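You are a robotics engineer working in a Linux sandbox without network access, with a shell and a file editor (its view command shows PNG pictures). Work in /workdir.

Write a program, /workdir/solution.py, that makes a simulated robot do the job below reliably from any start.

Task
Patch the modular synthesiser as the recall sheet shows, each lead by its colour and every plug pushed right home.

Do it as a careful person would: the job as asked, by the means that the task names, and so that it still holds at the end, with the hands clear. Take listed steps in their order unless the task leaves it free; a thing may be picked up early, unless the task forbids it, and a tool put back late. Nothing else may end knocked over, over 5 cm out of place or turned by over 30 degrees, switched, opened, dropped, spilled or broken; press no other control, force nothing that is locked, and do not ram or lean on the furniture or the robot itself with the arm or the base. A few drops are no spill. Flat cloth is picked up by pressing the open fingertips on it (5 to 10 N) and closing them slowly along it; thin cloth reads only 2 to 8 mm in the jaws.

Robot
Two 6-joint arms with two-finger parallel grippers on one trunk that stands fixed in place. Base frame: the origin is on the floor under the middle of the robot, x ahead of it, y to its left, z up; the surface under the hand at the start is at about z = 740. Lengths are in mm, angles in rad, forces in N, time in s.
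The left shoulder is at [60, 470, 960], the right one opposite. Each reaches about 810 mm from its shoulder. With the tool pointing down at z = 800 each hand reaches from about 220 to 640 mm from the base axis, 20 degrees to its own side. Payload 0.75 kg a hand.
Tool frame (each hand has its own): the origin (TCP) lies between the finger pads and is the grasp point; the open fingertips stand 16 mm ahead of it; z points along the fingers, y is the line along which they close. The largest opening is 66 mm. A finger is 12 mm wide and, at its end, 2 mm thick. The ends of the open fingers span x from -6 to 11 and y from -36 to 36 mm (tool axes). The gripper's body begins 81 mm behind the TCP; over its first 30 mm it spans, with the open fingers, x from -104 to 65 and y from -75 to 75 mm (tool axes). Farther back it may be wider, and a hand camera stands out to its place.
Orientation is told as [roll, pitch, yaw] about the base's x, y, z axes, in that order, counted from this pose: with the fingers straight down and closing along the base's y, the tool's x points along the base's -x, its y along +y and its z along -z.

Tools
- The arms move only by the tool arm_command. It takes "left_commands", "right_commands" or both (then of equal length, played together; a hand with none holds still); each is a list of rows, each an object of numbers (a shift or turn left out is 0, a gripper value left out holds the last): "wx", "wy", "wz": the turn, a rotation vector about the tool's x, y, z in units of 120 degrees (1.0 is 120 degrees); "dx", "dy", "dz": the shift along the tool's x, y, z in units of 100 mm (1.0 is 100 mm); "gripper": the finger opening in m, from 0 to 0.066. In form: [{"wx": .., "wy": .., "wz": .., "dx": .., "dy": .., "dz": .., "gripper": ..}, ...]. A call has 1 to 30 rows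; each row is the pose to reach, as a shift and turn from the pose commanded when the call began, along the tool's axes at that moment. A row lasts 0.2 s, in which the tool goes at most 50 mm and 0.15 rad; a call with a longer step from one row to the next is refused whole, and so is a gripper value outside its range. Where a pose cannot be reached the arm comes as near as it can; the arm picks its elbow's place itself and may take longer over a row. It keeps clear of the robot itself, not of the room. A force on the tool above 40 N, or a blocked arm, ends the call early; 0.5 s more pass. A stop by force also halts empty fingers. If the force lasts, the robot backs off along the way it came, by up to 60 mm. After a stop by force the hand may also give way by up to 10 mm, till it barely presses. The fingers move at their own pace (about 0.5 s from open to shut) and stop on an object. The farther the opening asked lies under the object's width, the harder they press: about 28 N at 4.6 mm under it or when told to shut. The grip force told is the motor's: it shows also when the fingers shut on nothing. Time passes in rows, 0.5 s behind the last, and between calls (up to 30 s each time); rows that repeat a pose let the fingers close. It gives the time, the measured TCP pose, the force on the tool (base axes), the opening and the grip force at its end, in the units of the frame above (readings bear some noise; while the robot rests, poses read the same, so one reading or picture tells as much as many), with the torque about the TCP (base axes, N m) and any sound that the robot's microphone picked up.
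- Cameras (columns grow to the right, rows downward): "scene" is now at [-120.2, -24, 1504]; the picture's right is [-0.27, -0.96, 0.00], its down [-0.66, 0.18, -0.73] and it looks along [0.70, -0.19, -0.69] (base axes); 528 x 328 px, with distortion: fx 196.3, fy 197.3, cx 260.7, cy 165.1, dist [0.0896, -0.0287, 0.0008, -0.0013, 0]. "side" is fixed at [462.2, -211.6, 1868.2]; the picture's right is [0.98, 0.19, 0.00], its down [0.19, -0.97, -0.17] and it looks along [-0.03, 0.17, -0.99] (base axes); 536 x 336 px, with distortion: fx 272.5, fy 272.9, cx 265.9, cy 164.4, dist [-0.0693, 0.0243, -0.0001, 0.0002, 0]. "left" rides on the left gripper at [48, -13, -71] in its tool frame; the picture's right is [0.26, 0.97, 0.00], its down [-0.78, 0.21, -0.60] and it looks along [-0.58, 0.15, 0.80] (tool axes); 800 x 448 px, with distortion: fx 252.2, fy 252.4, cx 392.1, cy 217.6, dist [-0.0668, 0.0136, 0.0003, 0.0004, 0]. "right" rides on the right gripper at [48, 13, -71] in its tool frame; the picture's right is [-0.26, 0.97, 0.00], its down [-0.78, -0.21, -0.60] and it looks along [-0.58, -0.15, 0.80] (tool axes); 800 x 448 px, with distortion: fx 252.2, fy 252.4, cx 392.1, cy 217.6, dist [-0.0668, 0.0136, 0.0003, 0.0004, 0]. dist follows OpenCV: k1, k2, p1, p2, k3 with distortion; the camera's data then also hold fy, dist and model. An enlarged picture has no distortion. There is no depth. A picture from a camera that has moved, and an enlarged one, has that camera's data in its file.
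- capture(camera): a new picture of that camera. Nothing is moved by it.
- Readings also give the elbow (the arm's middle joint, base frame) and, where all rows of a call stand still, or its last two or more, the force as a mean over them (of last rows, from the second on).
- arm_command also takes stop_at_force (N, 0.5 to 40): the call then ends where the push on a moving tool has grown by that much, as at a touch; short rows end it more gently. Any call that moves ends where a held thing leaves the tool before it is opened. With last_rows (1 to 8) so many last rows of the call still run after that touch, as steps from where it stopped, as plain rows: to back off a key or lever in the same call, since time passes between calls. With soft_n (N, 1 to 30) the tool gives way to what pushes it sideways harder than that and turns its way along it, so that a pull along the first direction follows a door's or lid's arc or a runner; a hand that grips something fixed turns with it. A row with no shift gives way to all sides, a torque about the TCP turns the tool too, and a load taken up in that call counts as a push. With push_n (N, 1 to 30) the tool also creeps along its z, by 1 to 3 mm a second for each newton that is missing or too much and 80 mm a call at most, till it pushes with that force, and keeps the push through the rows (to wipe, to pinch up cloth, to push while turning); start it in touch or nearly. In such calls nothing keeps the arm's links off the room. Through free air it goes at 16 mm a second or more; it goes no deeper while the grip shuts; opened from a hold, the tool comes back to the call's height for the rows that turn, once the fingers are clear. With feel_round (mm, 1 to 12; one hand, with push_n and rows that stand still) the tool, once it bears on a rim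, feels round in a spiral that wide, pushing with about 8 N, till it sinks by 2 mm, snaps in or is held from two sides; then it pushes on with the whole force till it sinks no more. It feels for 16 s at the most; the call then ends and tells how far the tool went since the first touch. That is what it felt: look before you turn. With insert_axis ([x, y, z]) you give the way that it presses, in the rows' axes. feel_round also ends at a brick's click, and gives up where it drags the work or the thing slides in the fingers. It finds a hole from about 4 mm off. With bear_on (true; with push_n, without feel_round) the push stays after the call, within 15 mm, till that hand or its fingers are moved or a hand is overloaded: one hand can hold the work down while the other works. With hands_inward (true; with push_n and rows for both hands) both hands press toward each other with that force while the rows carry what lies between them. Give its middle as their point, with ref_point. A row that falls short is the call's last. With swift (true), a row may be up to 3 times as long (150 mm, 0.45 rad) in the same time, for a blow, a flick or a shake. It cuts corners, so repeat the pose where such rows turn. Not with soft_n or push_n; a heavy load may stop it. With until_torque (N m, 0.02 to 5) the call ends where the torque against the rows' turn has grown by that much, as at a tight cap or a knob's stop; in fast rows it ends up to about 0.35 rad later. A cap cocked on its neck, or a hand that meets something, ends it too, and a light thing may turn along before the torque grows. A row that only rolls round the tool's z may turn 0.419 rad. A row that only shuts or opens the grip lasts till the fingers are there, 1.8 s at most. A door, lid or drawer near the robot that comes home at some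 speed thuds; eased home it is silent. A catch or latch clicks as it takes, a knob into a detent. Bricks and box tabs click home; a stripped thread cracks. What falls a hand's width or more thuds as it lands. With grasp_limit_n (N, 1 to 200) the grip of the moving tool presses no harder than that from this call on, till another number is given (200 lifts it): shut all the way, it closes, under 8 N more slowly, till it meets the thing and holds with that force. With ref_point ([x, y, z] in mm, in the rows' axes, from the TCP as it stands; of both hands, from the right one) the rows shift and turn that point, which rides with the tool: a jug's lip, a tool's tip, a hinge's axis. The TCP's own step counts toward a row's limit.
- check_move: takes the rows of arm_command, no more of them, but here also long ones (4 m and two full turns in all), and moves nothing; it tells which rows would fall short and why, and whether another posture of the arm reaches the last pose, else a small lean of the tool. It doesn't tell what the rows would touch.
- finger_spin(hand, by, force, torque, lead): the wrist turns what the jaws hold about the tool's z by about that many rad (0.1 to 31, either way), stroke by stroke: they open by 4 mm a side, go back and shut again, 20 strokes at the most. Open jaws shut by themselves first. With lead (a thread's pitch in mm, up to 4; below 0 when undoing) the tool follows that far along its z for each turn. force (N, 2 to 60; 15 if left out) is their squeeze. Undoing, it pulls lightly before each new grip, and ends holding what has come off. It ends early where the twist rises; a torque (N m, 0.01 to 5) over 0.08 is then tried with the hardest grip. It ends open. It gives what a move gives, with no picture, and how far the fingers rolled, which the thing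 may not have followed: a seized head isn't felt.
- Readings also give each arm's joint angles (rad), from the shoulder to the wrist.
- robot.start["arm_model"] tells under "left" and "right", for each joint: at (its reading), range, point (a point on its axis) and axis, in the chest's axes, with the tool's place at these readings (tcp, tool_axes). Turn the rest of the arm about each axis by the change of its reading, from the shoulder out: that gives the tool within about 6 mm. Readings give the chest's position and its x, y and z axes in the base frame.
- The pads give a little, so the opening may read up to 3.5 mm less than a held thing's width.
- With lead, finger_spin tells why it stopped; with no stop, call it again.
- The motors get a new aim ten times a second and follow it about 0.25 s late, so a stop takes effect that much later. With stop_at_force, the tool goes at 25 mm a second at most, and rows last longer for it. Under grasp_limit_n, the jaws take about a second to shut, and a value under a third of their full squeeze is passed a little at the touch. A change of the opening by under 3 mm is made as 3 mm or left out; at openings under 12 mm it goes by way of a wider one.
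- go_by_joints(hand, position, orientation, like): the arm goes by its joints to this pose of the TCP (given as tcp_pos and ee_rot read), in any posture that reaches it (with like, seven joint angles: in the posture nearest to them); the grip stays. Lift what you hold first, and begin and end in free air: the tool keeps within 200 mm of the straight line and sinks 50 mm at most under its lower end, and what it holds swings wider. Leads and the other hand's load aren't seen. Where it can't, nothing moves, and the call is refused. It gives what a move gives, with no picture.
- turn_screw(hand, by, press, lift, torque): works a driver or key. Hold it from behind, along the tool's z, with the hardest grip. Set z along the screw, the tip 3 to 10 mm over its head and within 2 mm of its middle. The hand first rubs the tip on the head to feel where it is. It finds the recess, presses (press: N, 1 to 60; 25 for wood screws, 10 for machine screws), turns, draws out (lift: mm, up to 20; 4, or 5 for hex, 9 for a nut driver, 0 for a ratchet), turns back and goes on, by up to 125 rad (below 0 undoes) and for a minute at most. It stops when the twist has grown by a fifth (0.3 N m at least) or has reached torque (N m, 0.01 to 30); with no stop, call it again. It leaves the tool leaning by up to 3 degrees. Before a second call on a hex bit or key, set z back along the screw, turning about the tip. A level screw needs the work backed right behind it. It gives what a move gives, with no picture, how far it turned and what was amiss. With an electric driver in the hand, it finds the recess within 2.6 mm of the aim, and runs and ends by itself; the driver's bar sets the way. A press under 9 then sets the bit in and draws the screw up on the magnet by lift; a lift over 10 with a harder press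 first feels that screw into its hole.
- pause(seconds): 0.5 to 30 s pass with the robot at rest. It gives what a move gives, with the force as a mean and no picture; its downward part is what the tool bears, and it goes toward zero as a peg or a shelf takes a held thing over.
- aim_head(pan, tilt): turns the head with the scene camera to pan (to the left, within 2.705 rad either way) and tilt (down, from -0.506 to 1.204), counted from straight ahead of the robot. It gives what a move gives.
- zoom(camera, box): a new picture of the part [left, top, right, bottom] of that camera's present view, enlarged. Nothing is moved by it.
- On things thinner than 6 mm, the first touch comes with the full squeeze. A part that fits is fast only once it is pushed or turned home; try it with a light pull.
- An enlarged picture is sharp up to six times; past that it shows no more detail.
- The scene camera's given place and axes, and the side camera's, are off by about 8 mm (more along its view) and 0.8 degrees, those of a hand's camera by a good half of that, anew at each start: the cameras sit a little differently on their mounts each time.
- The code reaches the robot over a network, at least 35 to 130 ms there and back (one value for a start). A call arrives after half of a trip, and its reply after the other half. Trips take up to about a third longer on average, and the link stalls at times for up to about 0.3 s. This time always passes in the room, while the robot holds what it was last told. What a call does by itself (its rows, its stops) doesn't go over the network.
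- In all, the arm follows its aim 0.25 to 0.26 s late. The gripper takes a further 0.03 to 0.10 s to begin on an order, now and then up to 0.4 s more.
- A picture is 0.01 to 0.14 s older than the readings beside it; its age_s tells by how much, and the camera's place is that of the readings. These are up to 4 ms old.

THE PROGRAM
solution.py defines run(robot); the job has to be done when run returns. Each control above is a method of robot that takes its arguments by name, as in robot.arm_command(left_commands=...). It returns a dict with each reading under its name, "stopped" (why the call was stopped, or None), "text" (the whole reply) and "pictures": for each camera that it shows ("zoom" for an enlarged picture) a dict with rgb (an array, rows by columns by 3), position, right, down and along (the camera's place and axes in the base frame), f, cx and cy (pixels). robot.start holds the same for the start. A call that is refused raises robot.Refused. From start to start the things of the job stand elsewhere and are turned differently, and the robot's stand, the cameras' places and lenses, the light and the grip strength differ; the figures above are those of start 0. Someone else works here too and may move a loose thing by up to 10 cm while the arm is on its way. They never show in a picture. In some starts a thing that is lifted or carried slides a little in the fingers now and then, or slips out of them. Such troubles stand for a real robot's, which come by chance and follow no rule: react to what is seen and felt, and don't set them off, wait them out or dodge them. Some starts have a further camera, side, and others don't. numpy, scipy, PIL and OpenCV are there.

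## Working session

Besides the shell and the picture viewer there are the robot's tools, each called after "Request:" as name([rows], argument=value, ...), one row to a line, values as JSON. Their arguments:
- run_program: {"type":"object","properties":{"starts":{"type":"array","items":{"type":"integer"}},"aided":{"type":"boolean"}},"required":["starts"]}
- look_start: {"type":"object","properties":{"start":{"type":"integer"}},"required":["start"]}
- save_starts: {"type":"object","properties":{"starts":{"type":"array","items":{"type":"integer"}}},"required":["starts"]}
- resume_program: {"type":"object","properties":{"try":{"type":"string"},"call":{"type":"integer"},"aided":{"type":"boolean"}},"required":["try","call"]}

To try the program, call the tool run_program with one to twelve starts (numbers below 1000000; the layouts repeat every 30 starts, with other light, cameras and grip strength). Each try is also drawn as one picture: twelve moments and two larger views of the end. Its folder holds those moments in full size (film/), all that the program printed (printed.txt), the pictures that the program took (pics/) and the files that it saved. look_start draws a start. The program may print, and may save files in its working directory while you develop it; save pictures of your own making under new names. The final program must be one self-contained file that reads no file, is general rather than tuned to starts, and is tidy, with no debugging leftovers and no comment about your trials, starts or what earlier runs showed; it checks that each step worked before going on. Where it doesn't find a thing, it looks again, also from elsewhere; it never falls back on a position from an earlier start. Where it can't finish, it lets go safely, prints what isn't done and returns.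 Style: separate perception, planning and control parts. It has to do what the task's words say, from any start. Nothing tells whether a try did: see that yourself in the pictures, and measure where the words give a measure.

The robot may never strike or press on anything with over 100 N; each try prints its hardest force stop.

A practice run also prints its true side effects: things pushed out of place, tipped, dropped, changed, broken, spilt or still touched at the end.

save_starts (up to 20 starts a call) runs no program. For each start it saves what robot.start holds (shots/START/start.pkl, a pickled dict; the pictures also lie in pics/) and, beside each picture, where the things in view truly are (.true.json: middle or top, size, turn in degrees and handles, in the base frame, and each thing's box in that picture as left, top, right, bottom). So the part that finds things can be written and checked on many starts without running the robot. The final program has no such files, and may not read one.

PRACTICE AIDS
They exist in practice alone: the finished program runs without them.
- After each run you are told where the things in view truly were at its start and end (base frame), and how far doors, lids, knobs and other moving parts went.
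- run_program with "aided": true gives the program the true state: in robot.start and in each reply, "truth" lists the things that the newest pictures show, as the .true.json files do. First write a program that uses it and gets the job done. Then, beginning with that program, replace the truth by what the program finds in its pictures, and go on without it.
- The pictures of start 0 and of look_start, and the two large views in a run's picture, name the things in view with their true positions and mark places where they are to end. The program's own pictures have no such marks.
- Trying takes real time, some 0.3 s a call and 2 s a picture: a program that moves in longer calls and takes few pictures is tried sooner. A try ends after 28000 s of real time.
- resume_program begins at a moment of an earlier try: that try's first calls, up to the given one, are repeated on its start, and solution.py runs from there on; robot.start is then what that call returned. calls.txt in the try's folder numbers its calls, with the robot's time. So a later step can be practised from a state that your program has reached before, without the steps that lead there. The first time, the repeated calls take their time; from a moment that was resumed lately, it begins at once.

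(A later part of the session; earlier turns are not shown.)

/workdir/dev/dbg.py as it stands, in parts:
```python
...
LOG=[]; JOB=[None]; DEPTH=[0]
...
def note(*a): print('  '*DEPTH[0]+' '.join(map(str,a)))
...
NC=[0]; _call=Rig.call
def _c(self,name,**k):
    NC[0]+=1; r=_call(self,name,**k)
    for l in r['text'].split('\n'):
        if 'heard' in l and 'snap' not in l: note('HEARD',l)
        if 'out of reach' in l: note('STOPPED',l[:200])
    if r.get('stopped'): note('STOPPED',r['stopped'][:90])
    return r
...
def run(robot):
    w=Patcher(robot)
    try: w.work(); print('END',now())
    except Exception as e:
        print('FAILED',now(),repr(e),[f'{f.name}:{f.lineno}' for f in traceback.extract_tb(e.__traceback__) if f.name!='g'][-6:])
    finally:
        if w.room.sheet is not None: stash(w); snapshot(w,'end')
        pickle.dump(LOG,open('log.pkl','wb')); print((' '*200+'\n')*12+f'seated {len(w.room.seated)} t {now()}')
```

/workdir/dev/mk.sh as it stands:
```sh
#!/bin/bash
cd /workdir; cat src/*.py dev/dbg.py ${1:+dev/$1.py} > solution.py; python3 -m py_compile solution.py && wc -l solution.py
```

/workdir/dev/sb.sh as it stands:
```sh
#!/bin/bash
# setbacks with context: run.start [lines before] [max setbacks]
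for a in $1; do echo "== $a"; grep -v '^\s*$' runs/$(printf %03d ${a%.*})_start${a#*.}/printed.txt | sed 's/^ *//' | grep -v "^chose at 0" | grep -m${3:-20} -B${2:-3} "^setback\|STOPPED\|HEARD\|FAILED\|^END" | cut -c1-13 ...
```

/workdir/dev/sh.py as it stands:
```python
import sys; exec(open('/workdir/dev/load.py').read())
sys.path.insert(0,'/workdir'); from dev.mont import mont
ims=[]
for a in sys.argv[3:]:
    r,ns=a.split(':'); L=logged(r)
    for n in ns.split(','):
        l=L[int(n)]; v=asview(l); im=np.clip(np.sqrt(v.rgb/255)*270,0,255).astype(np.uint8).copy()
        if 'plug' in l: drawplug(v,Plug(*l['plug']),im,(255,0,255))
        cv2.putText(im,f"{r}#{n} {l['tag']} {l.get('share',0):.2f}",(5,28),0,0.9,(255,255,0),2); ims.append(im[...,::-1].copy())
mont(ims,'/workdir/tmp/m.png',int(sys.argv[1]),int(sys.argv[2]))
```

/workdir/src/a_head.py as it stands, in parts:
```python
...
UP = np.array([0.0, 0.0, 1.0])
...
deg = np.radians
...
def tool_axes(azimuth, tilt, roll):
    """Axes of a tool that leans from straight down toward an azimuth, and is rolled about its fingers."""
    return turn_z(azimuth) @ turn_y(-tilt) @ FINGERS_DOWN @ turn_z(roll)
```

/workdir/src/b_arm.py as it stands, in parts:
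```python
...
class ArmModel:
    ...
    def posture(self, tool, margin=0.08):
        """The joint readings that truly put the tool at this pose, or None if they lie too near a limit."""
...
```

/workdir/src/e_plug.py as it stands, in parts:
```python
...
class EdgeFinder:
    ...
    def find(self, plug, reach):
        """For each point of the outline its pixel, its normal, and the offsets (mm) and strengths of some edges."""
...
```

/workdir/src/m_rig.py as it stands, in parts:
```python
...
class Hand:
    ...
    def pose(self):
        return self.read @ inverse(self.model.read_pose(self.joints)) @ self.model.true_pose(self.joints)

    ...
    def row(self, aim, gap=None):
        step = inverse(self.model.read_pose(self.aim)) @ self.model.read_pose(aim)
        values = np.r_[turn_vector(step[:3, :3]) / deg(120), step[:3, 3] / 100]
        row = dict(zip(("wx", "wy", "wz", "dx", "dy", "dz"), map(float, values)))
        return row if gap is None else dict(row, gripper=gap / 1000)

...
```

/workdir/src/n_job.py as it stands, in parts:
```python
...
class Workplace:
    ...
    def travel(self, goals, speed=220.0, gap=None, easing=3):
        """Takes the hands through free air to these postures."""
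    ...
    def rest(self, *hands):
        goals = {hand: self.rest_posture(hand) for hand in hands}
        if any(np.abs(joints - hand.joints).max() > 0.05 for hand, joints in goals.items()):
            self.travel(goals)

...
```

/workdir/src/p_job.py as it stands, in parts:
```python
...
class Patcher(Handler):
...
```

Request:
run_program(starts=[31,32,33,35])

```text
start 31: the program ran to its end; ended at 875 s after 591 calls; force stops 0; side effects: modular white lead b is still touched; picture: runs/028_start31/film.png
truly, at the start (base frame, mm): yellow patch lead middle [318.0, 241.0, 743.0]; yellow patch plug middle [446.0, 253.0, 747.0], turned 89.0 degrees; yellow patch plug middle [442.0, 207.0, 747.0], turned 85.0 degrees; white patch lead middle [305.0, -437.0, 743.0]; white patch plug middle [430.0, -411.0, 747.0], turned 91.0 degrees; white patch plug middle [431.0, -456.0, 747.0], turned 91.0 degrees; blue patch lead middle [317.0, 145.0, 743.0]; blue patch plug middle [443.0, 167.0, 747.0], turned 90.0 degrees; blue patch plug middle [443.0, 122.0, 747.0], turned 90.0 degrees; green patch lead middle [347.0, -344.0, 743.0]; green patch plug middle [474.0, -324.0, 747.0], turned 88.0 degrees; green patch plug middle [472.0, -369.0, 747.0], turned 88.0 degrees; red patch lead middle [477.0, 262.0, 743.0]; red patch plug middle [585.0, 216.0, 747.0], turned 73.0 degrees; red patch plug middle [572.0, 173.0, 747.0], turned 73.0 degrees; purple patch lead middle [289.0, -574.0, 743.0]
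truly, at the end (base frame, mm): yellow patch lead middle [400.0, 24.0, 933.0]; yellow patch plug middle [396.0, 45.0, 808.0], turned 86.0 degrees; yellow patch plug middle [402.0, -11.0, 808.0], turned -65.0 degrees; white patch lead middle [361.0, 385.0, 965.0]; white patch plug middle [404.0, 334.0, 774.0], turned 89.0 degrees; white patch plug middle [315.0, 434.0, 1051.0], turned 44.0 degrees; blue patch lead middle [317.0, 145.0, 743.0]; blue patch plug middle [443.0, 167.0, 747.0], turned 90.0 degrees; blue patch plug middle [443.0, 122.0, 747.0], turned 90.0 degrees; green patch lead middle [347.0, -104.0, 843.0]; green patch plug middle [409.0, -66.0, 808.0], turned -63.0 degrees; green patch plug middle [379.0, -183.0, 808.0], turned -34.0 degrees; red patch lead middle [476.0, 262.0, 743.0]; red patch plug middle [585.0, 216.0, 747.0], turned 73.0 degrees; red patch plug middle [572.0, 173.0, 747.0], turned 73.0 degrees; purple patch lead middle [289.0, -574.0, 743.0]
 left 0.3 0.89
    holds at 48.3 slant 54.0 [-0.   3.2] 12.9
END 874.1
                                                                                                                                                                                                        
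                                                                                                                                                                                                        
                                                                                                                                                                                                        
                                                                                                                                                                                                        
                                                                                                                                                                                                        
                                                                                                                                                                                                        
                                                                                                                                                                                                        
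                                                                                                                                                                                                        
                                                                                                                                                                                                        
                                                                                                                                                                                                        
                                                                                                                                                                                                        
                                                                                                                                                                                                        
seated 4 t 874.1

start 32: the program ran to its end; ended at 1332 s after 850 calls; force stops 0; side effects: none; picture: runs/028_start32/film.png
truly, at the start (base frame, mm): yellow patch lead middle [316.0, 280.0, 743.0]; yellow patch plug middle [443.0, 302.0, 747.0], turned 90.0 degrees; yellow patch plug middle [443.0, 257.0, 747.0], turned 90.0 degrees; white patch lead middle [456.0, -288.0, 746.0]; white patch plug middle [573.0, -255.0, 747.0], turned 62.0 degrees; white patch plug middle [552.0, -294.0, 747.0], turned 62.0 degrees; blue patch lead middle [379.0, 201.0, 743.0]; blue patch plug middle [506.0, 190.0, 747.0], turned 75.0 degrees; blue patch plug middle [494.0, 146.0, 747.0], turned 75.0 degrees; green patch lead middle [333.0, -256.0, 743.0];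 green patch plug middle [460.0, -253.0, 747.0], turned 81.0 degrees; green patch plug middle [453.0, -297.0, 747.0], turned 85.0 degrees; red patch lead middle [308.0, 405.0, 743.0]; red patch plug middle [435.0, 395.0, 747.0], turned 75.0 degrees; red patch plug middle [423.0, 351.0, 747.0], turned 75.0 degrees; purple patch lead middle [338.0, -448.0, 743.0]
truly, at the end (base frame, mm): yellow patch lead middle [362.0, 63.0, 909.0]; yellow patch plug middle [316.0, 30.0, 808.0], turned 25.0 degrees; yellow patch plug middle [312.0, 86.0, 808.0], turned 107.0 degrees; white patch lead middle [264.0, -24.0, 830.0]; white patch plug middle [269.0, 83.0, 808.0], turned -106.0 degrees; white patch plug middle [325.0, -81.0, 808.0], turned 74.0 degrees; blue patch lead middle [267.0, -93.0, 870.0]; blue patch plug middle [291.0, -196.0, 808.0], turned 69.0 degrees; blue patch plug middle [273.0, 27.0, 808.0], turned 118.0 degrees; green patch lead middle [359.0, -104.0, 876.0]; green patch plug middle [286.0, -141.0, 808.0], turned -104.0 degrees; green patch plug middle [320.0, -25.0, 808.0], turned 47.0 degrees; red patch lead middle [311.0, -103.0, 931.0]; red patch plug middle [282.0, -85.0, 808.0], turned -9.0 degrees; red patch plug middle [329.0, -137.0, 808.0], turned 30.0 degrees; purple patch lead middle [291.0, -145.0, 929.0]
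1 -1.7 17.3] False
    push 24 -0.2 [-3.7 -1.4 22. ] True
END 1331.6
                                                                                                                                                                                                        
                                                                                                                                                                                                        
                                                                                                                                                                                                        
                                                                                                                                                                                                        
                                                                                                                                                                                                        
                                                                                                                                                                                                        
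                                                                                                                                                                                                        
                                                                                                                                                                                                        
                                                                                                                                                                                                        
                                                                                                                                                                                                        
                                                                                                                                                                                                        
                                                                                                                                                                                                        
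seated 12 t 1331.6

start 33: the program ran to its end; ended at 379 s after 236 calls; force stops 0; side effects: none; picture: runs/028_start33/film.png
truly, at the start (base frame, mm): yellow patch lead middle [432.0, 242.0, 743.0]; yellow patch plug middle [538.0, 220.0, 747.0], turned 92.0 degrees; yellow patch plug middle [540.0, 175.0, 747.0], turned 92.0 degrees; white patch lead middle [303.0, -394.0, 743.0]; white patch plug middle [425.0, -357.0, 747.0], turned 96.0 degrees; white patch plug middle [430.0, -402.0, 747.0], turned 96.0 degrees; blue patch lead middle [317.0, 228.0, 743.0]; blue patch plug middle [445.0, 218.0, 747.0], turned 79.0 degrees; blue patch plug middle [434.0, 175.0, 747.0], turned 76.0 degrees; green patch lead middle [315.0, -292.0, 743.0]; green patch plug middle [441.0, -273.0, 747.0], turned 88.0 degrees; green patch plug middle [440.0, -318.0, 747.0], turned 88.0 degrees; red patch lead middle [260.0, 323.0, 743.0]; red patch plug middle [367.0, 393.0, 747.0], turned 113.0 degrees; red patch plug middle [385.0, 352.0, 747.0], turned 113.0 degrees; purple patch lead middle [433.0, -468.0, 743.0]
truly, at the end (base frame, mm): yellow patch lead middle [366.0, 86.0, 917.0]; yellow patch plug middle [354.0, 33.0, 808.0], turned -54.0 degrees; yellow patch plug middle [350.0, 88.0, 808.0], turned 100.0 degrees; white patch lead middle [303.0, -394.0, 743.0]; white patch plug middle [425.0, -357.0, 747.0], turned 96.0 degrees; white patch plug middle [430.0, -402.0, 747.0], turned 96.0 degrees; blue patch lead middle [317.0, 226.0, 743.0]; blue patch plug middle [438.0, 200.0, 747.0], turned 66.0 degrees; blue patch plug middle [434.0, 175.0, 747.0], turned 76.0 degrees; green patch lead middle [376.0, -101.0, 917.0]; green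 patch plug middle [323.0, -138.0, 808.0], turned -115.0 degrees; green patch plug middle [358.0, -23.0, 808.0], turned 101.0 degrees; red patch lead middle [260.0, 323.0, 743.0]; red patch plug middle [367.0, 393.0, 747.0], turned 113.0 degrees; red patch plug middle [385.0, 352.0, 747.0], turned 113.0 degrees; purple patch lead middle [433.0, -468.0, 743.0]
run:2102', 'work:2049', 'patch_lead:2042', 'rest:1440', 'travel:1431']
                                                                                                                                                                                                        
                                                                                                                                                                                                        
                                                                                                                                                                                                        
                                                                                                                                                                                                        
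                                                                                                                                                                                                        
                                                                                                                                                                                                        
                                                                                                                                                                                                        
                                                                                                                                                                                                        
                                                                                                                                                                                                        
                                                                                                                                                                                                        
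                                                                                                                                                                                                        
                                                                                                                                                                                                        
seated 4 t 378.1

start 35: the program ran to its end; ended at 1182 s after 735 calls; force stops 0; side effects: none; picture: runs/028_start35/film.png
truly, at the start (base frame, mm): yellow patch lead middle [329.0, 228.0, 743.0]; yellow patch plug middle [454.0, 256.0, 747.0], turned 93.0 degrees; yellow patch plug middle [456.0, 211.0, 747.0], turned 93.0 degrees; white patch lead middle [314.0, -430.0, 743.0]; white patch plug middle [440.0, -411.0, 747.0], turned 88.0 degrees; white patch plug middle [439.0, -456.0, 747.0], turned 88.0 degrees; blue patch lead middle [310.0, 160.0, 743.0]; blue patch plug middle [437.0, 173.0, 747.0], turned 86.0 degrees; blue patch plug middle [434.0, 128.0, 747.0], turned 86.0 degrees; green patch lead middle [279.0, -344.0, 743.0]; green patch plug middle [403.0, -310.0, 747.0], turned 95.0 degrees; green patch plug middle [407.0, -354.0, 747.0], turned 95.0 degrees; red patch lead middle [344.0, 344.0, 743.0]; red patch plug middle [471.0, 361.0, 747.0], turned 87.0 degrees; red patch plug middle [469.0, 316.0, 747.0], turned 87.0 degrees; purple patch lead middle [279.0, -540.0, 743.0]
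truly, at the end (base frame, mm): yellow patch lead middle [400.0, 31.0, 932.0]; yellow patch plug middle [385.0, -3.0, 808.0], turned -65.0 degrees; yellow patch plug middle [383.0, 53.0, 808.0], turned 96.0 degrees; white patch lead middle [408.0, -32.0, 886.0]; white patch plug middle [388.0, -115.0, 808.0], turned -138.0 degrees; white patch plug middle [340.0, 51.0, 808.0], turned 49.0 degrees; blue patch lead middle [371.0, -113.0, 893.0]; blue patch plug middle [349.0, -229.0, 808.0], turned 37.0 degrees; blue patch plug middle [342.0, -5.0, 808.0], turned 82.0 degrees; green patch lead middle [314.0, -103.0, 836.0]; green patch plug middle [387.0, -59.0, 808.0], turned -117.0 degrees; green patch plug middle [347.0, -173.0, 808.0], turned 61.0 degrees; red patch lead middle [422.0, -127.0, 889.0]; red patch plug middle [390.0, -171.0, 808.0], turned -164.0 degrees; red patch plug middle [346.0, -117.0, 808.0], turned 49.0 degrees; purple patch lead middle [346.0, -198.0, 929.0]
.  -3.1 13.1] False
    push 19 0.2 [-2.8 -2.6 15.9] True
END 1181.0
                                                                                                                                                                                                        
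                                                                                                                                                                                                        
                                                                                                                                                                                                        
                                                                                                                                                                                                        
                                                                                                                                                                                                        
                                                                                                                                                                                                        
                                                                                                                                                                                                        
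                                                                                                                                                                                                        
                                                                                                                                                                                                        
                                                                                                                                                                                                        
                                                                                                                                                                                                        
                                                                                                                                                                                                        
seated 12 t 1181.0
```

View /workdir/runs/028_start35/film.png

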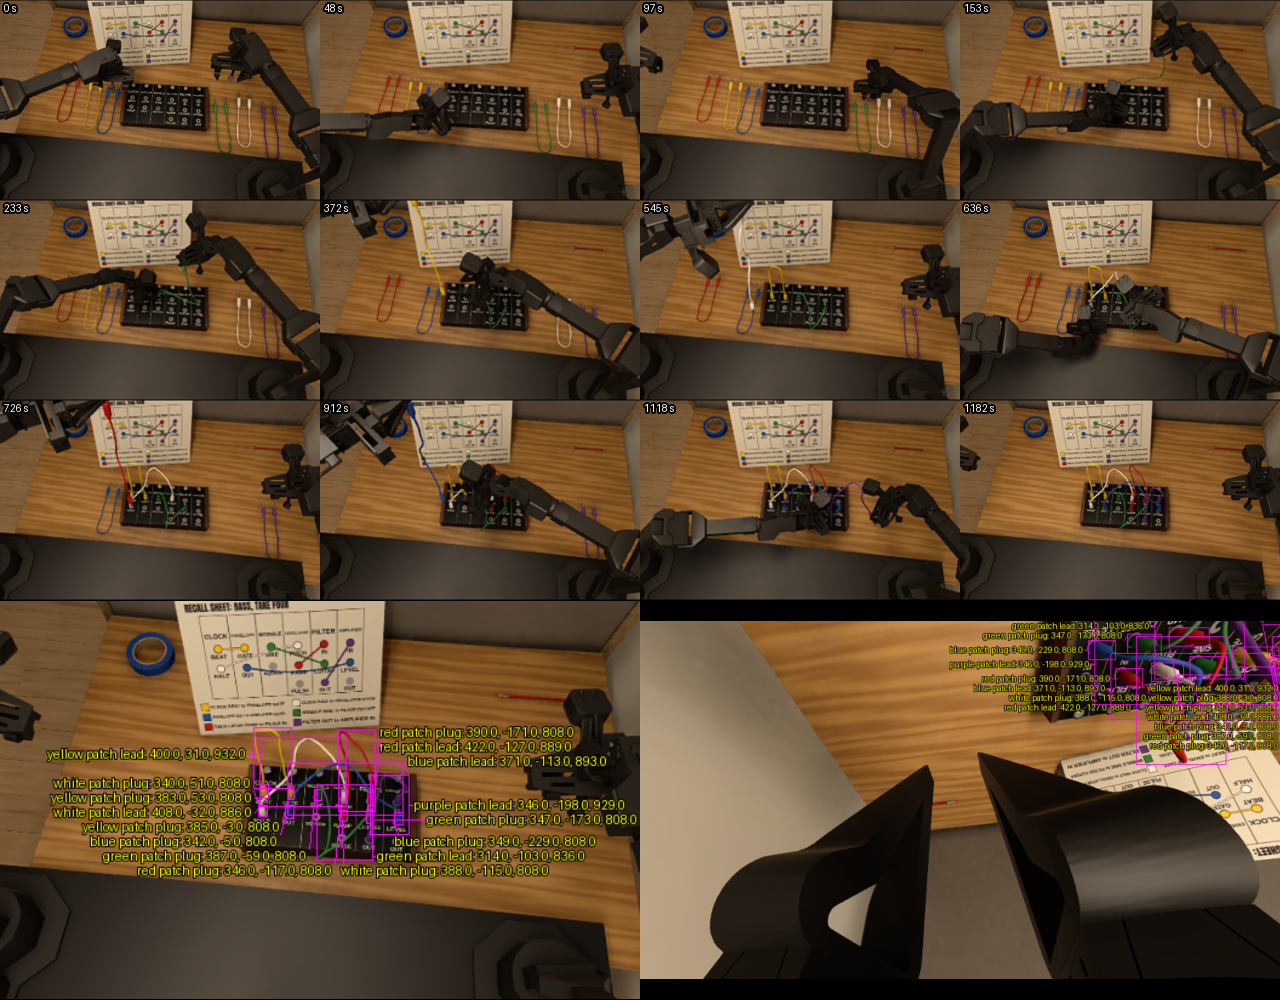

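```bash
cd /workdir; dev/sb.sh "28.35 28.32 28.33" 3 20; dev/sb.sh 28.31 3 8
```

```text
== 28.35
probe [-0.2 -0.9 -1.2] [-1.6  3.8  0.8]|probe [ 0.1 -0.9 -1.8] [0.9 0.6 4.5]|probe [ 0.1  0.5 -3.1] [ 1.6 -0.7  2.2]|setback: the green plug does not find the hole
push 8 11.8 [-2.6 -5.1  5.2] False|push 14 3.7 [-1.8 -3.1  9.3] False|push 19 -0.5 [-1.8 -2.8 15.6] True|STOPPED right hand out of reach, approached as far as the arm can: row 1 (row 1: the arm can't take that pose from this posture; s
fit#104 0.52 [-30.9  35.6 -39.8] 14.4|fit#105 0.49 [-31.1  43.  -41.3] 15.9|fit#106 0.52 [-27.1  25.6 -21.5] 21.1|setback: the white plug was not seen to hang still
fit#111 0.50 [-18.  -52.2  18.2] 10.4|fit#112 0.49 [-18.2 -52.8  17. ] 10.4|fit#113 0.48 [-18.2 -45.2  14.6] 33.9|setback: the white plug was not seen to hang still
push 14 10.4 [-2.5  3.1 12.7] False|push 19 9.6 [-1.   2.7 17.2] False|push 24 -0.8 [ 0.4  2.6 19.7] True|STOPPED left hand out of reach, approached as far as the arm can: row 4 (row 4: the arm would meet the robot's body; short by 13.0|STOPPED left hand out of reach, approached as far as the arm can: row 1 (row 1: the arm would meet the robot's body; short by 5.0 |setback: the left hand was stopped (None)|>recover white t=636 c=409|grip#131 right 0.3 0.88|holds at 47.7 slant 51.4 [0.1 6.1] 12.7|STOPPED left hand out of reach, approached as far as the arm can: row 1 (row 1: the arm would meet the robot's body; short by 7.0 |STOPPED left hand out of reach, approached as far as the arm can: row 1 (row 1: the arm would meet the robot's body; short by 8.0 |setback: the left hand was stopped (None)|STOPPED left hand out of reach, approached as far as the arm can: row 1 (row 1: the arm would meet the robot's body; short by 14.0|setback: a free move was cut short (None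)|plan white [('right', 6)]|>insert white right 6 t=640 c=414|azimuth -12 [ 1.2  0.6  1.8 -1.2  1.   2.2]|STOPPED left hand out of reach, approached as far as the arm can: row 1 (row 1: the arm would meet the robot's body; short by 13.0|setback: a free move was cut short (None)|>recover white t=640 c=419|grip#134 right 0.3 0.92|holds at 47.7 slant 51.4 [0.2 6.1] 12.7|STOPPED left hand out of reach, approached as far as the arm can: row 1 (row 1: the arm would meet the robot's body; short by 8.0 |STOPPED left hand out of reach, approached as far as the arm can: row 1 (row 1: the arm would meet the robot's body; short by 7.0 |setback: the left hand was stopped (None)
push 14 11.6 [-4.2 -1.7 12.4] False|push 19 4.1 [-2.8 -1.8 16.4] False|push 24 -0.0 [-3.3 -2.9 21.5] True|STOPPED right hand out of reach, approached as far as the arm can: row 1 (row 1: the arm can't take that pose from this posture; s
push 8 10.9 [-2.1 -1.4  5.6] False|push 14 9.5 [-3.5 -4.2 13. ] False|push 19 -0.8 [-2.3 -3.3 15.8] True|STOPPED right hand out of reach, approached as far as the arm can: row 1 (row 1: the arm can't take that pose from this posture; s
push 8 11.7 [-1.5 -2.1  5.7] False|push 14 10.3 [-3.  -3.1 13.1] False|push 19 0.2 [-2.8 -2.6 15.9] True|END 1181.0|
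== 28.32
push 14 11.5 [-1.5 -3.6 11.3] False|push 19 3.1 [-1.8 -3.  15.3] False|push 24 -0.8 [-2.  -2.9 21.1] True|STOPPED right hand out of reach, approached as far as the arm can: row 5 (row 5: the arm would meet the robot's body; short by 7.0|STOPPED right hand out of reach, approached as far as the arm can: row 1 (row 1: the arm would meet the robot's body; short by 6.0|setback: the right hand was stopped (None)|>recover yellow t=165 c=106|grip#38 left 0.3 0.89|holds at 12.8 slant -89.4 [ 0.4 12. ] 5.0|STOPPED right hand out of reach, approached as far as the arm can: row 1 (row 1: the arm would meet the robot's body; short by 8.0|STOPPED right hand out of reach, approached as far as the arm can: row 1 (row 1: the arm would meet the robot's body; short by 7.0|setback: the right hand was stopped (None)
grip#57 right 0.3 0.79|holds at 14.8 slant -90.0 [0.2 8.8] 5.0|>lift white right t=248 c=165|HEARD heard: thud
fit#59 0.23 [-4.2 26.1 10.3] 18.5|fit#60 0.23 [ 2.4 -6.2 -5. ] 7.5|fit#61 0.28 [-64.2   7.   31.7] 16.2|setback: the white plug was not seen to hang still
swing 0.0|hangs [ 301.2  -85.5 1051.9] [ 0.5 -0.3  0.8]|chose at inf|setback: no posture was found to take the white plug
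fit#73 0.12 [ 2.6 -5.4 -2. ] 4.2|fit#74 0.25 [-4.9 47.5 21.6] 22.7|fit#75 0.13 [-4.7 11.3  1. ] 15.5|setback: the white plug was not seen to hang still
fit#80 0.26 [ 0.1 47.6 24. ] 22.4|fit#81 0.26 [-0.7 17.9 10.8] 12.7|fit#82 0.25 [-1.1  5.9 -4.8] 21.1|setback: the white plug was not seen to hang still
fit#87 0.25 [-66.4   7.6  34.9] 13.3|fit#88 0.25 [-67.6   2.6  33. ] 15.6|fit#89 0.23 [-69.7  -7.1  29. ] 16.6|setback: the white plug was not seen to hang still
push 14 12.4 [-1.2  1.5 11.2] False|push 19 9.7 [-2.3  3.4 17.4] False|push 24 0.0 [-1.2  1.  20.7] True|STOPPED left hand out of reach, approached as far as the arm can: row 1 (row 1: the arm can't take that pose from this posture; sh
push 19 9.0 [-2.6  3.4 17.3] False|push 24 1.0 [-2.1  3.6 20.2] False|push 29 -6.6 [-1.9  4.7 25.2] True|STOPPED left hand out of reach, approached as far as the arm can: row 3 (row 3: the arm would meet the robot's body; short by 3.0 |STOPPED left hand out of reach, approached as far as the arm can: row 1 (row 1: the arm would meet the robot's body; short by 4.0 |setback: the left hand was stopped (None)|>recover green t=634 c=422|grip#145 right 0.3 0.81|holds at 44.4 slant 51.5 [0.2 9.7] 13.0|STOPPED left hand out of reach, approached as far as the arm can: row 1 (row 1: the arm would meet the robot's body; short by 8.0 |STOPPED left hand out of reach, approached as far as the arm can: row 1 (row 1: the arm would meet the robot's body; short by 7.0 |setback: the left hand was stopped (None)|STOPPED left hand out of reach, approached as far as the arm can: row 22 (row 22: the arm is stretched; short by 5.0 mm and 0.017 |
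== 28.33
push 14 9.7 [-3.   5.3 12.2] False|push 19 8.5 [-1.9  4.2 17.4] False|push 24 -1.6 [-1.6  3.6 20.1] True|STOPPED left hand out of reach, approached as far as the arm can: row 1 (row 1: the arm can't take that pose from this posture; sh
push 14 11.9 [-3.4 -4.7 11.3] False|push 19 9.5 [-2.5 -4.1 16.9] False|push 24 -1.3 [-2.7 -4.6 20.3] True|STOPPED left hand out of reach, approached as far as the arm can: row 7 (row 7: the arm can't take that pose from this posture; sh|FAILED 378.1 Setback('a free move was cut short (None)') ['run:2102', 'work:2049', 'patch_lead:2042', 'rest:1440', 'travel:1431']|
== 28.31
probe [ 1.8 -1.3  0.2] [-3.5  4.7  2.9]|probe [ 2.3 -2.   0.4] [-3.5  3.5  5.3]|probe [ 2.2 -1.9  0.4] [-2.5  4.8  5.2]|setback: the green plug does not find the hole
probe [ 0.3 -3.5 -0. ] [-2.8  3.   1.3]|probe [-0.  -3.7  0.1] [-2.1  1.8  1.9]|probe [ 0.9 -4.7  0.3] [-1.3  2.3  7.6]|setback: the green plug does not find the hole
fit#116 0.41 [-3.3 -4.5 -1.1] 18.9|fit#117 0.23 [ 0.8 85.9 38.2] 10.7|fit#118 0.46 [-22.4 -21.6   5.1] 36.6|setback: the white plug was not seen to hang still
fit#123 0.30 [-70.1 -26.3  37.7] 27.7|fit#124 0.29 [-70.8 -24.8  37.5] 26.1|fit#125 0.30 [-70.9 -24.4  37.4] 25.6|setback: the white plug was not seen to hang still
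fit#130 0.54 [-31.9  66.4 -40.8] 14.2|fit#131 0.45 [-25.5  -5.6  -0. ] 18.1|fit#132 0.30 [ -6.8 -34.5  18.1] 33.1|setback: the white plug was not seen to hang still
fit#137 0.41 [-3.2  1.  -2.3] 2.8|fit#138 0.49 [-18.6 -10.7   0.3] 22.5|fit#139 0.44 [-18.3 -13.9   5.2] 11.3|setback: the white plug was not seen to hang still
fit#144 0.45 [-24.5  11.  -15.6] 11.5|fit#145 0.51 [-24.4  16.5 -17.4] 19.6|fit#146 0.41 [-27.3  41.8 -29.3] 28.6|setback: the white plug was not seen to hang still
fit#151 0.26 [ -5.8  27.2 -25.5] 42.6|fit#152 0.15 [ 3.  19.  -7.5] 53.2|fit#153 0.28 [ -6.  -14.9   2.8] 4.1|setback: the white plug was not seen to hang still|
```

```bash
cd /workdir; python3 dev/sh.py 4 400 28.35:104,111 28.32:59,61,62,63 28.31:116,123,130,137,144,120; grep -m1 -B32 "does not find" runs/028_start31/printed.txt | sed 's/^ *//' | tr '\n' '|'; echo; grep -m1 -B32 "does not find" runs/028_start35/printed.txt | sed 's/^ *//' | tr '\n' '|'; echo; grep -h "can't take that" runs/028*/printed.txt | cut -c110-200
```

```text
chose at 0.29|grip#39 left 0.3 0.82|holds at 47.5 slant 49.0 [0.  5.4] 12.2|grip#40 right 0.3 0.89|holds at 46.6 slant 50.5 [0.2 4.9] 12.9|jack 0.70 [-0.1  0.3  0.9]|grip#43 left 0.3 0.73|holds at 47.7 slant 49.1 [0.  5.1] 12.2|probe [ 1.2 -1.3  1.3] [ 0.1 -0.1  0.5]|probe [ 0.4 -0.9 -1. ] [-1.9  0.1  3.7]|probe [ 0.3 -1.  -1. ] [-2.8  1.1  5.3]|probe [0.4 0.6 2.3] [ 1.1 -1.   0.8]|probe [-0.6  1.5  0.8] [-2.4  3.9  0.3]|probe [ 0.1  0.7 -0.5] [-1.1  3.7  0.7]|probe [-1.3 -1.7  1.5] [ 0.3 -0.1  0.3]|probe [-1.6 -0.1 -1.7] [ 0.9 -0.4  1. ]|probe [-1.2 -0.3 -2.9] [ 1.9 -2.1  1.2]|probe [ 3.5 -2.4  0.6] [-0.9  3.2  1.8]|probe [ 4.  -3.   0.5] [ 0.9 -1.6  5.8]|probe [ 3.1 -1.5  0.5] [-1.2  2.   1.5]|probe [-3.1  0.6  0.4] [-1.2  3.1  1.7]|probe [-2.1 -0.1 -1.5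] [ 0.9 -0.2  0.6]|probe [-1.9  0.3 -1.8] [-0.8  0.2  2.9]|probe [ 3.4 -1.2  0.4] [-0.5  0.7  5.1]|probe [ 3.5 -1.4  0.5] [0.5 2.  5.3]|probe [ 3.5 -1.4  0.5] [ 0.7 -0.5  4.1]|probe [ 0.6 -0.1  1.2] [-0.9  3.1  0.6]|probe [ 0.5 -2.   1. ] [-2.7  3.4  1.4]|probe [ 1.7 -2.3  1.5] [-0.2 -0.8  1.8]|probe [ 1.8 -1.3  0.2] [-3.5  4.7  2.9]|probe [ 2.3 -2.   0.4] [-3.5  3.5  5.3]|probe [ 2.2 -1.9  0.4] [-2.5  4.8  5.2]|setback: the green plug does not find the hole|
chose at 0.27|grip#30 left 0.3 0.90|holds at 49.6 slant 51.6 [0.1 4.1] 12.5|grip#31 right 0.3 0.95|holds at 14.4 slant -89.1 [0.1 8.7] 4.8|jack 0.65 [-1.8  0.8  0.9]|grip#34 left 0.3 0.79|holds at 49.7 slant 51.6 [0.1 4.1] 12.5|probe [-0.6 -2.9  0.8] [ 1.3 -1.4  0.1]|probe [-0.3 -0.9 -0.4] [-1.2  3.1  0.1]|probe [ 1.1 -1.  -0.6] [-1.   2.6  0.1]|probe [-1.  -1.5 -0.4] [-1.9  4.4  1.4]|probe [-0.5 -2.3 -0.1] [-0.7 -0.5  6. ]|probe [-0.6 -2.2 -0.1] [-0.8 -0.7  5.2]|probe [-1.7 -0.9 -0. ] [-0.1 -0.1  0.7]|probe [-1.1 -0.4 -0.4] [-1.3  4.5  1.5]|probe [-0.3 -0.4 -1.3] [-1.5  2.3  1.2]|probe [-0.8 -0.  -0.7] [0.2 1.3 3.3]|probe [ 0.1 -0.3 -1.7] [ 0.3 -0.1  3.9]|probe [ 0.5 -0.3 -2.2] [1.8 0.  2.4]|probe [-0.2  1.4  0.2] [-0.5  3.1  1. ]|probe [-0.1  0.6 -1.8] [-1.2  4.   1.6]|probe [ 0.6  0.1 -2.8] [ 2.6 -1.5  1.5]|probe [-1.2  0.4 -1.1] [-0.3  3.7  0.4]|probe [-1.  -0.8 -1. ] [0.5 0.2 0.8]|probe [ 0.1  0.7 -2.8] [0.1 0.1 2.3]|probe [-0.8 -2.6  2.1] [-1.4  2.5  1.2]|probe [-1.8 -0.2 -0.6] [ 0.2 -0.7  2.6]|probe [ 0.3 -0.  -2.4] [0.1 0.7 1.7]|probe [-0.2 -0.9 -1.2] [-1.6  3.8  0.8]|probe [ 0.1 -0.9 -1.8] [0.9 0.6 4.5]|probe [ 0.1  0.5 -3.1] [ 1.6 -0.7  2.2]|setback: the green plug does not find the hole|
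ose from this posture; short by 0.0 mm and 0.07 rad)
ose from this posture; short by 0.0 mm and 0.087 rad)
ose from this posture; short by 0.0 mm and 0.07 rad)
e from this posture; short by 16.0 mm and 0.052 rad)
pose from this posture; short by 0.0 mm and 0.07 rad)
pose from this posture; short by 0.0 mm and 0.052 rad)
pose from this posture; short by 0.0 mm and 0.052 rad)
```

View /workdir/tmp/m.png

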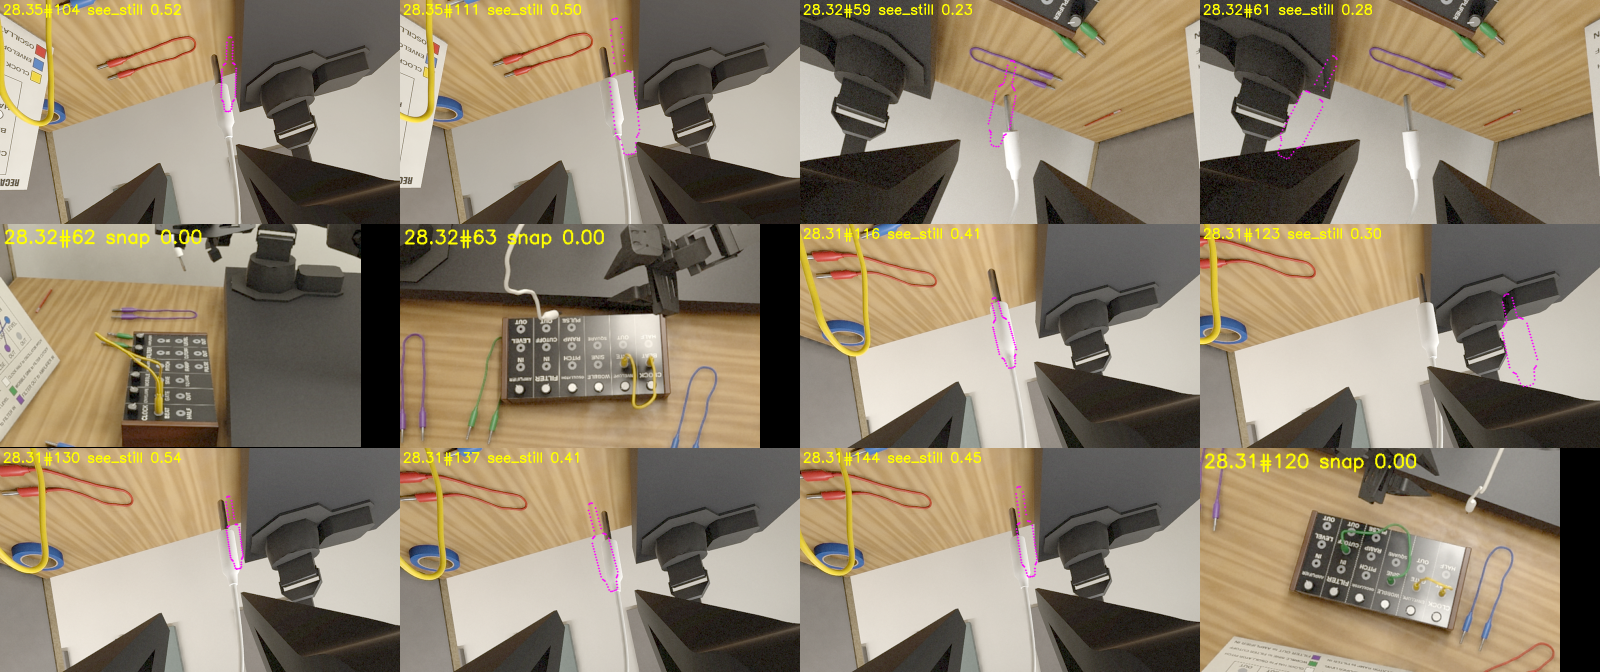

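```bash
cd /workdir; python3 - <<'E'
from dev.ed import *
sub('dev/dbg.py',"NC[0]+=1; r=_call(self,name,**k)\n","NC[0]+=1; before={h.side:(h.aim,h.joints) for h in self.hands.values()}; r=_call(self,name,**k); CALLS.append((NC[0],name,k,r['text'],before))\n")
sub('dev/dbg.py',"NC=[0];","NC=[0]; CALLS=[];")
sub('dev/dbg.py',"note('STOPPED',l[:200])","note('STOPPED',NC[0],l[:5],l[l.find('(row'):][:120])")
sub('dev/dbg.py',"pickle.dump(LOG,open('log.pkl','wb'));","pickle.dump(LOG,open('log.pkl','wb')); pickle.dump(CALLS,open('calls.pkl','wb'));")
E
cat > dev/ex18.py <<'E'
def run(robot):
    import re
    w=Patcher(robot); rng=np.random.default_rng(0); out=[]
    for h in w.hands:
        w.rest(*w.hands); n=0
        w.travel({h:h.model.posture(pose(tool_axes(h.model.sign*0.9,0.8,0),[300,0,1060.]))})
        while n<70:
            A=tool_axes(deg(rng.uniform(-30,95))*h.model.sign,deg(rng.uniform(40,62)),deg(rng.uniform(-15,15))); p=np.array([rng.uniform(190,330),rng.uniform(-220,220),935.])
            js=[h.model.posture(pose(A,p-k*4*UP),0.15) for k in range(30)]
            if any(j is None for j in js): continue
            n+=1; t=robot.check_move(**{f'{h.side}_commands':[h.row(j) for j in js]})['text']; out.append((h.side,js,t))
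            if n<3: print(t[:500])
    pickle.dump(out,open('cm.pkl','wb')); print((' '*200+'\n')*6)
E
dev/mk.sh ex18
```

```text
2120 solution.py
```

Request:
run_program(starts=[0])

```text
start 0: the program ran to its end; ended at 24 s after 144 calls; force stops 0; side effects: none; picture: runs/029_start0/film.png
truly, at the start (base frame, mm): yellow patch lead middle [496.0, 216.0, 743.0]; yellow patch plug middle [605.0, 281.0, 747.0], turned 108.0 degrees; yellow patch plug middle [629.0, 224.0, 747.0], turned 102.0 degrees; white patch lead middle [424.0, -382.0, 743.0]; white patch plug middle [550.0, -355.0, 747.0], turned 92.0 degrees; white patch plug middle [551.0, -400.0, 747.0], turned 92.0 degrees; blue patch lead middle [412.0, 184.0, 744.0]; blue patch plug middle [533.0, 229.0, 747.0], turned 101.0 degrees; blue patch plug middle [539.0, 184.0, 747.0], turned 99.0 degrees; green patch lead middle [370.0, -286.0, 743.0]; green patch plug middle [496.0, -264.0, 747.0], turned 89.0 degrees; green patch plug middle [496.0, -309.0, 747.0], turned 89.0 degrees; red patch lead middle [363.0, 387.0, 743.0]; red patch plug middle [489.0, 408.0, 747.0], turned 89.0 degrees; red patch plug middle [488.0, 363.0, 747.0], turned 89.0 degrees; purple patch lead middle [317.0, -510.0, 743.0]
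truly, at the end (base frame, mm): yellow patch lead middle [496.0, 216.0, 743.0]; yellow patch plug middle [605.0, 281.0, 747.0], turned 108.0 degrees; yellow patch plug middle [629.0, 224.0, 747.0], turned 102.0 degrees; white patch lead middle [424.0, -382.0, 743.0]; white patch plug middle [550.0, -355.0, 747.0], turned 92.0 degrees; white patch plug middle [551.0, -400.0, 747.0], turned 92.0 degrees; blue patch lead middle [412.0, 184.0, 744.0]; blue patch plug middle [533.0, 229.0, 747.0], turned 101.0 degrees; blue patch plug middle [539.0, 184.0, 747.0], turned 99.0 degrees; green patch lead middle [370.0, -286.0, 743.0]; green patch plug middle [496.0, -264.0, 747.0], turned 89.0 degrees; green patch plug middle [496.0, -309.0, 747.0], turned 89.0 degrees; red patch lead middle [363.0, 387.0, 743.0]; red patch plug middle [489.0, 408.0, 747.0], turned 89.0 degrees; red patch plug middle [488.0, 363.0, 747.0], turned 89.0 degrees; purple patch lead middle [317.0, -510.0, 743.0]
left hand would fall short: row 23, 24, 25, 26, 27, 28, 29, 30 (row 23: the arm would meet the robot's body; short by 3.0 mm and 0.0 rad; no clear posture reaches the last pose from here; it does with the tool turned by [-0.244, 0.349, -0.314] rad about the base axes)
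every row is in reach
right hand would fall short: row 24, 25, 26, 27, 28, 29, 30 (row 24: the arm would meet the robot's body; short by 6.0 mm and 0.0 rad; no clear posture reaches the last pose from here; it does with the tool turned by [-0.07, -0.209, -0.14] rad about the base axes)
every row is in reach
```

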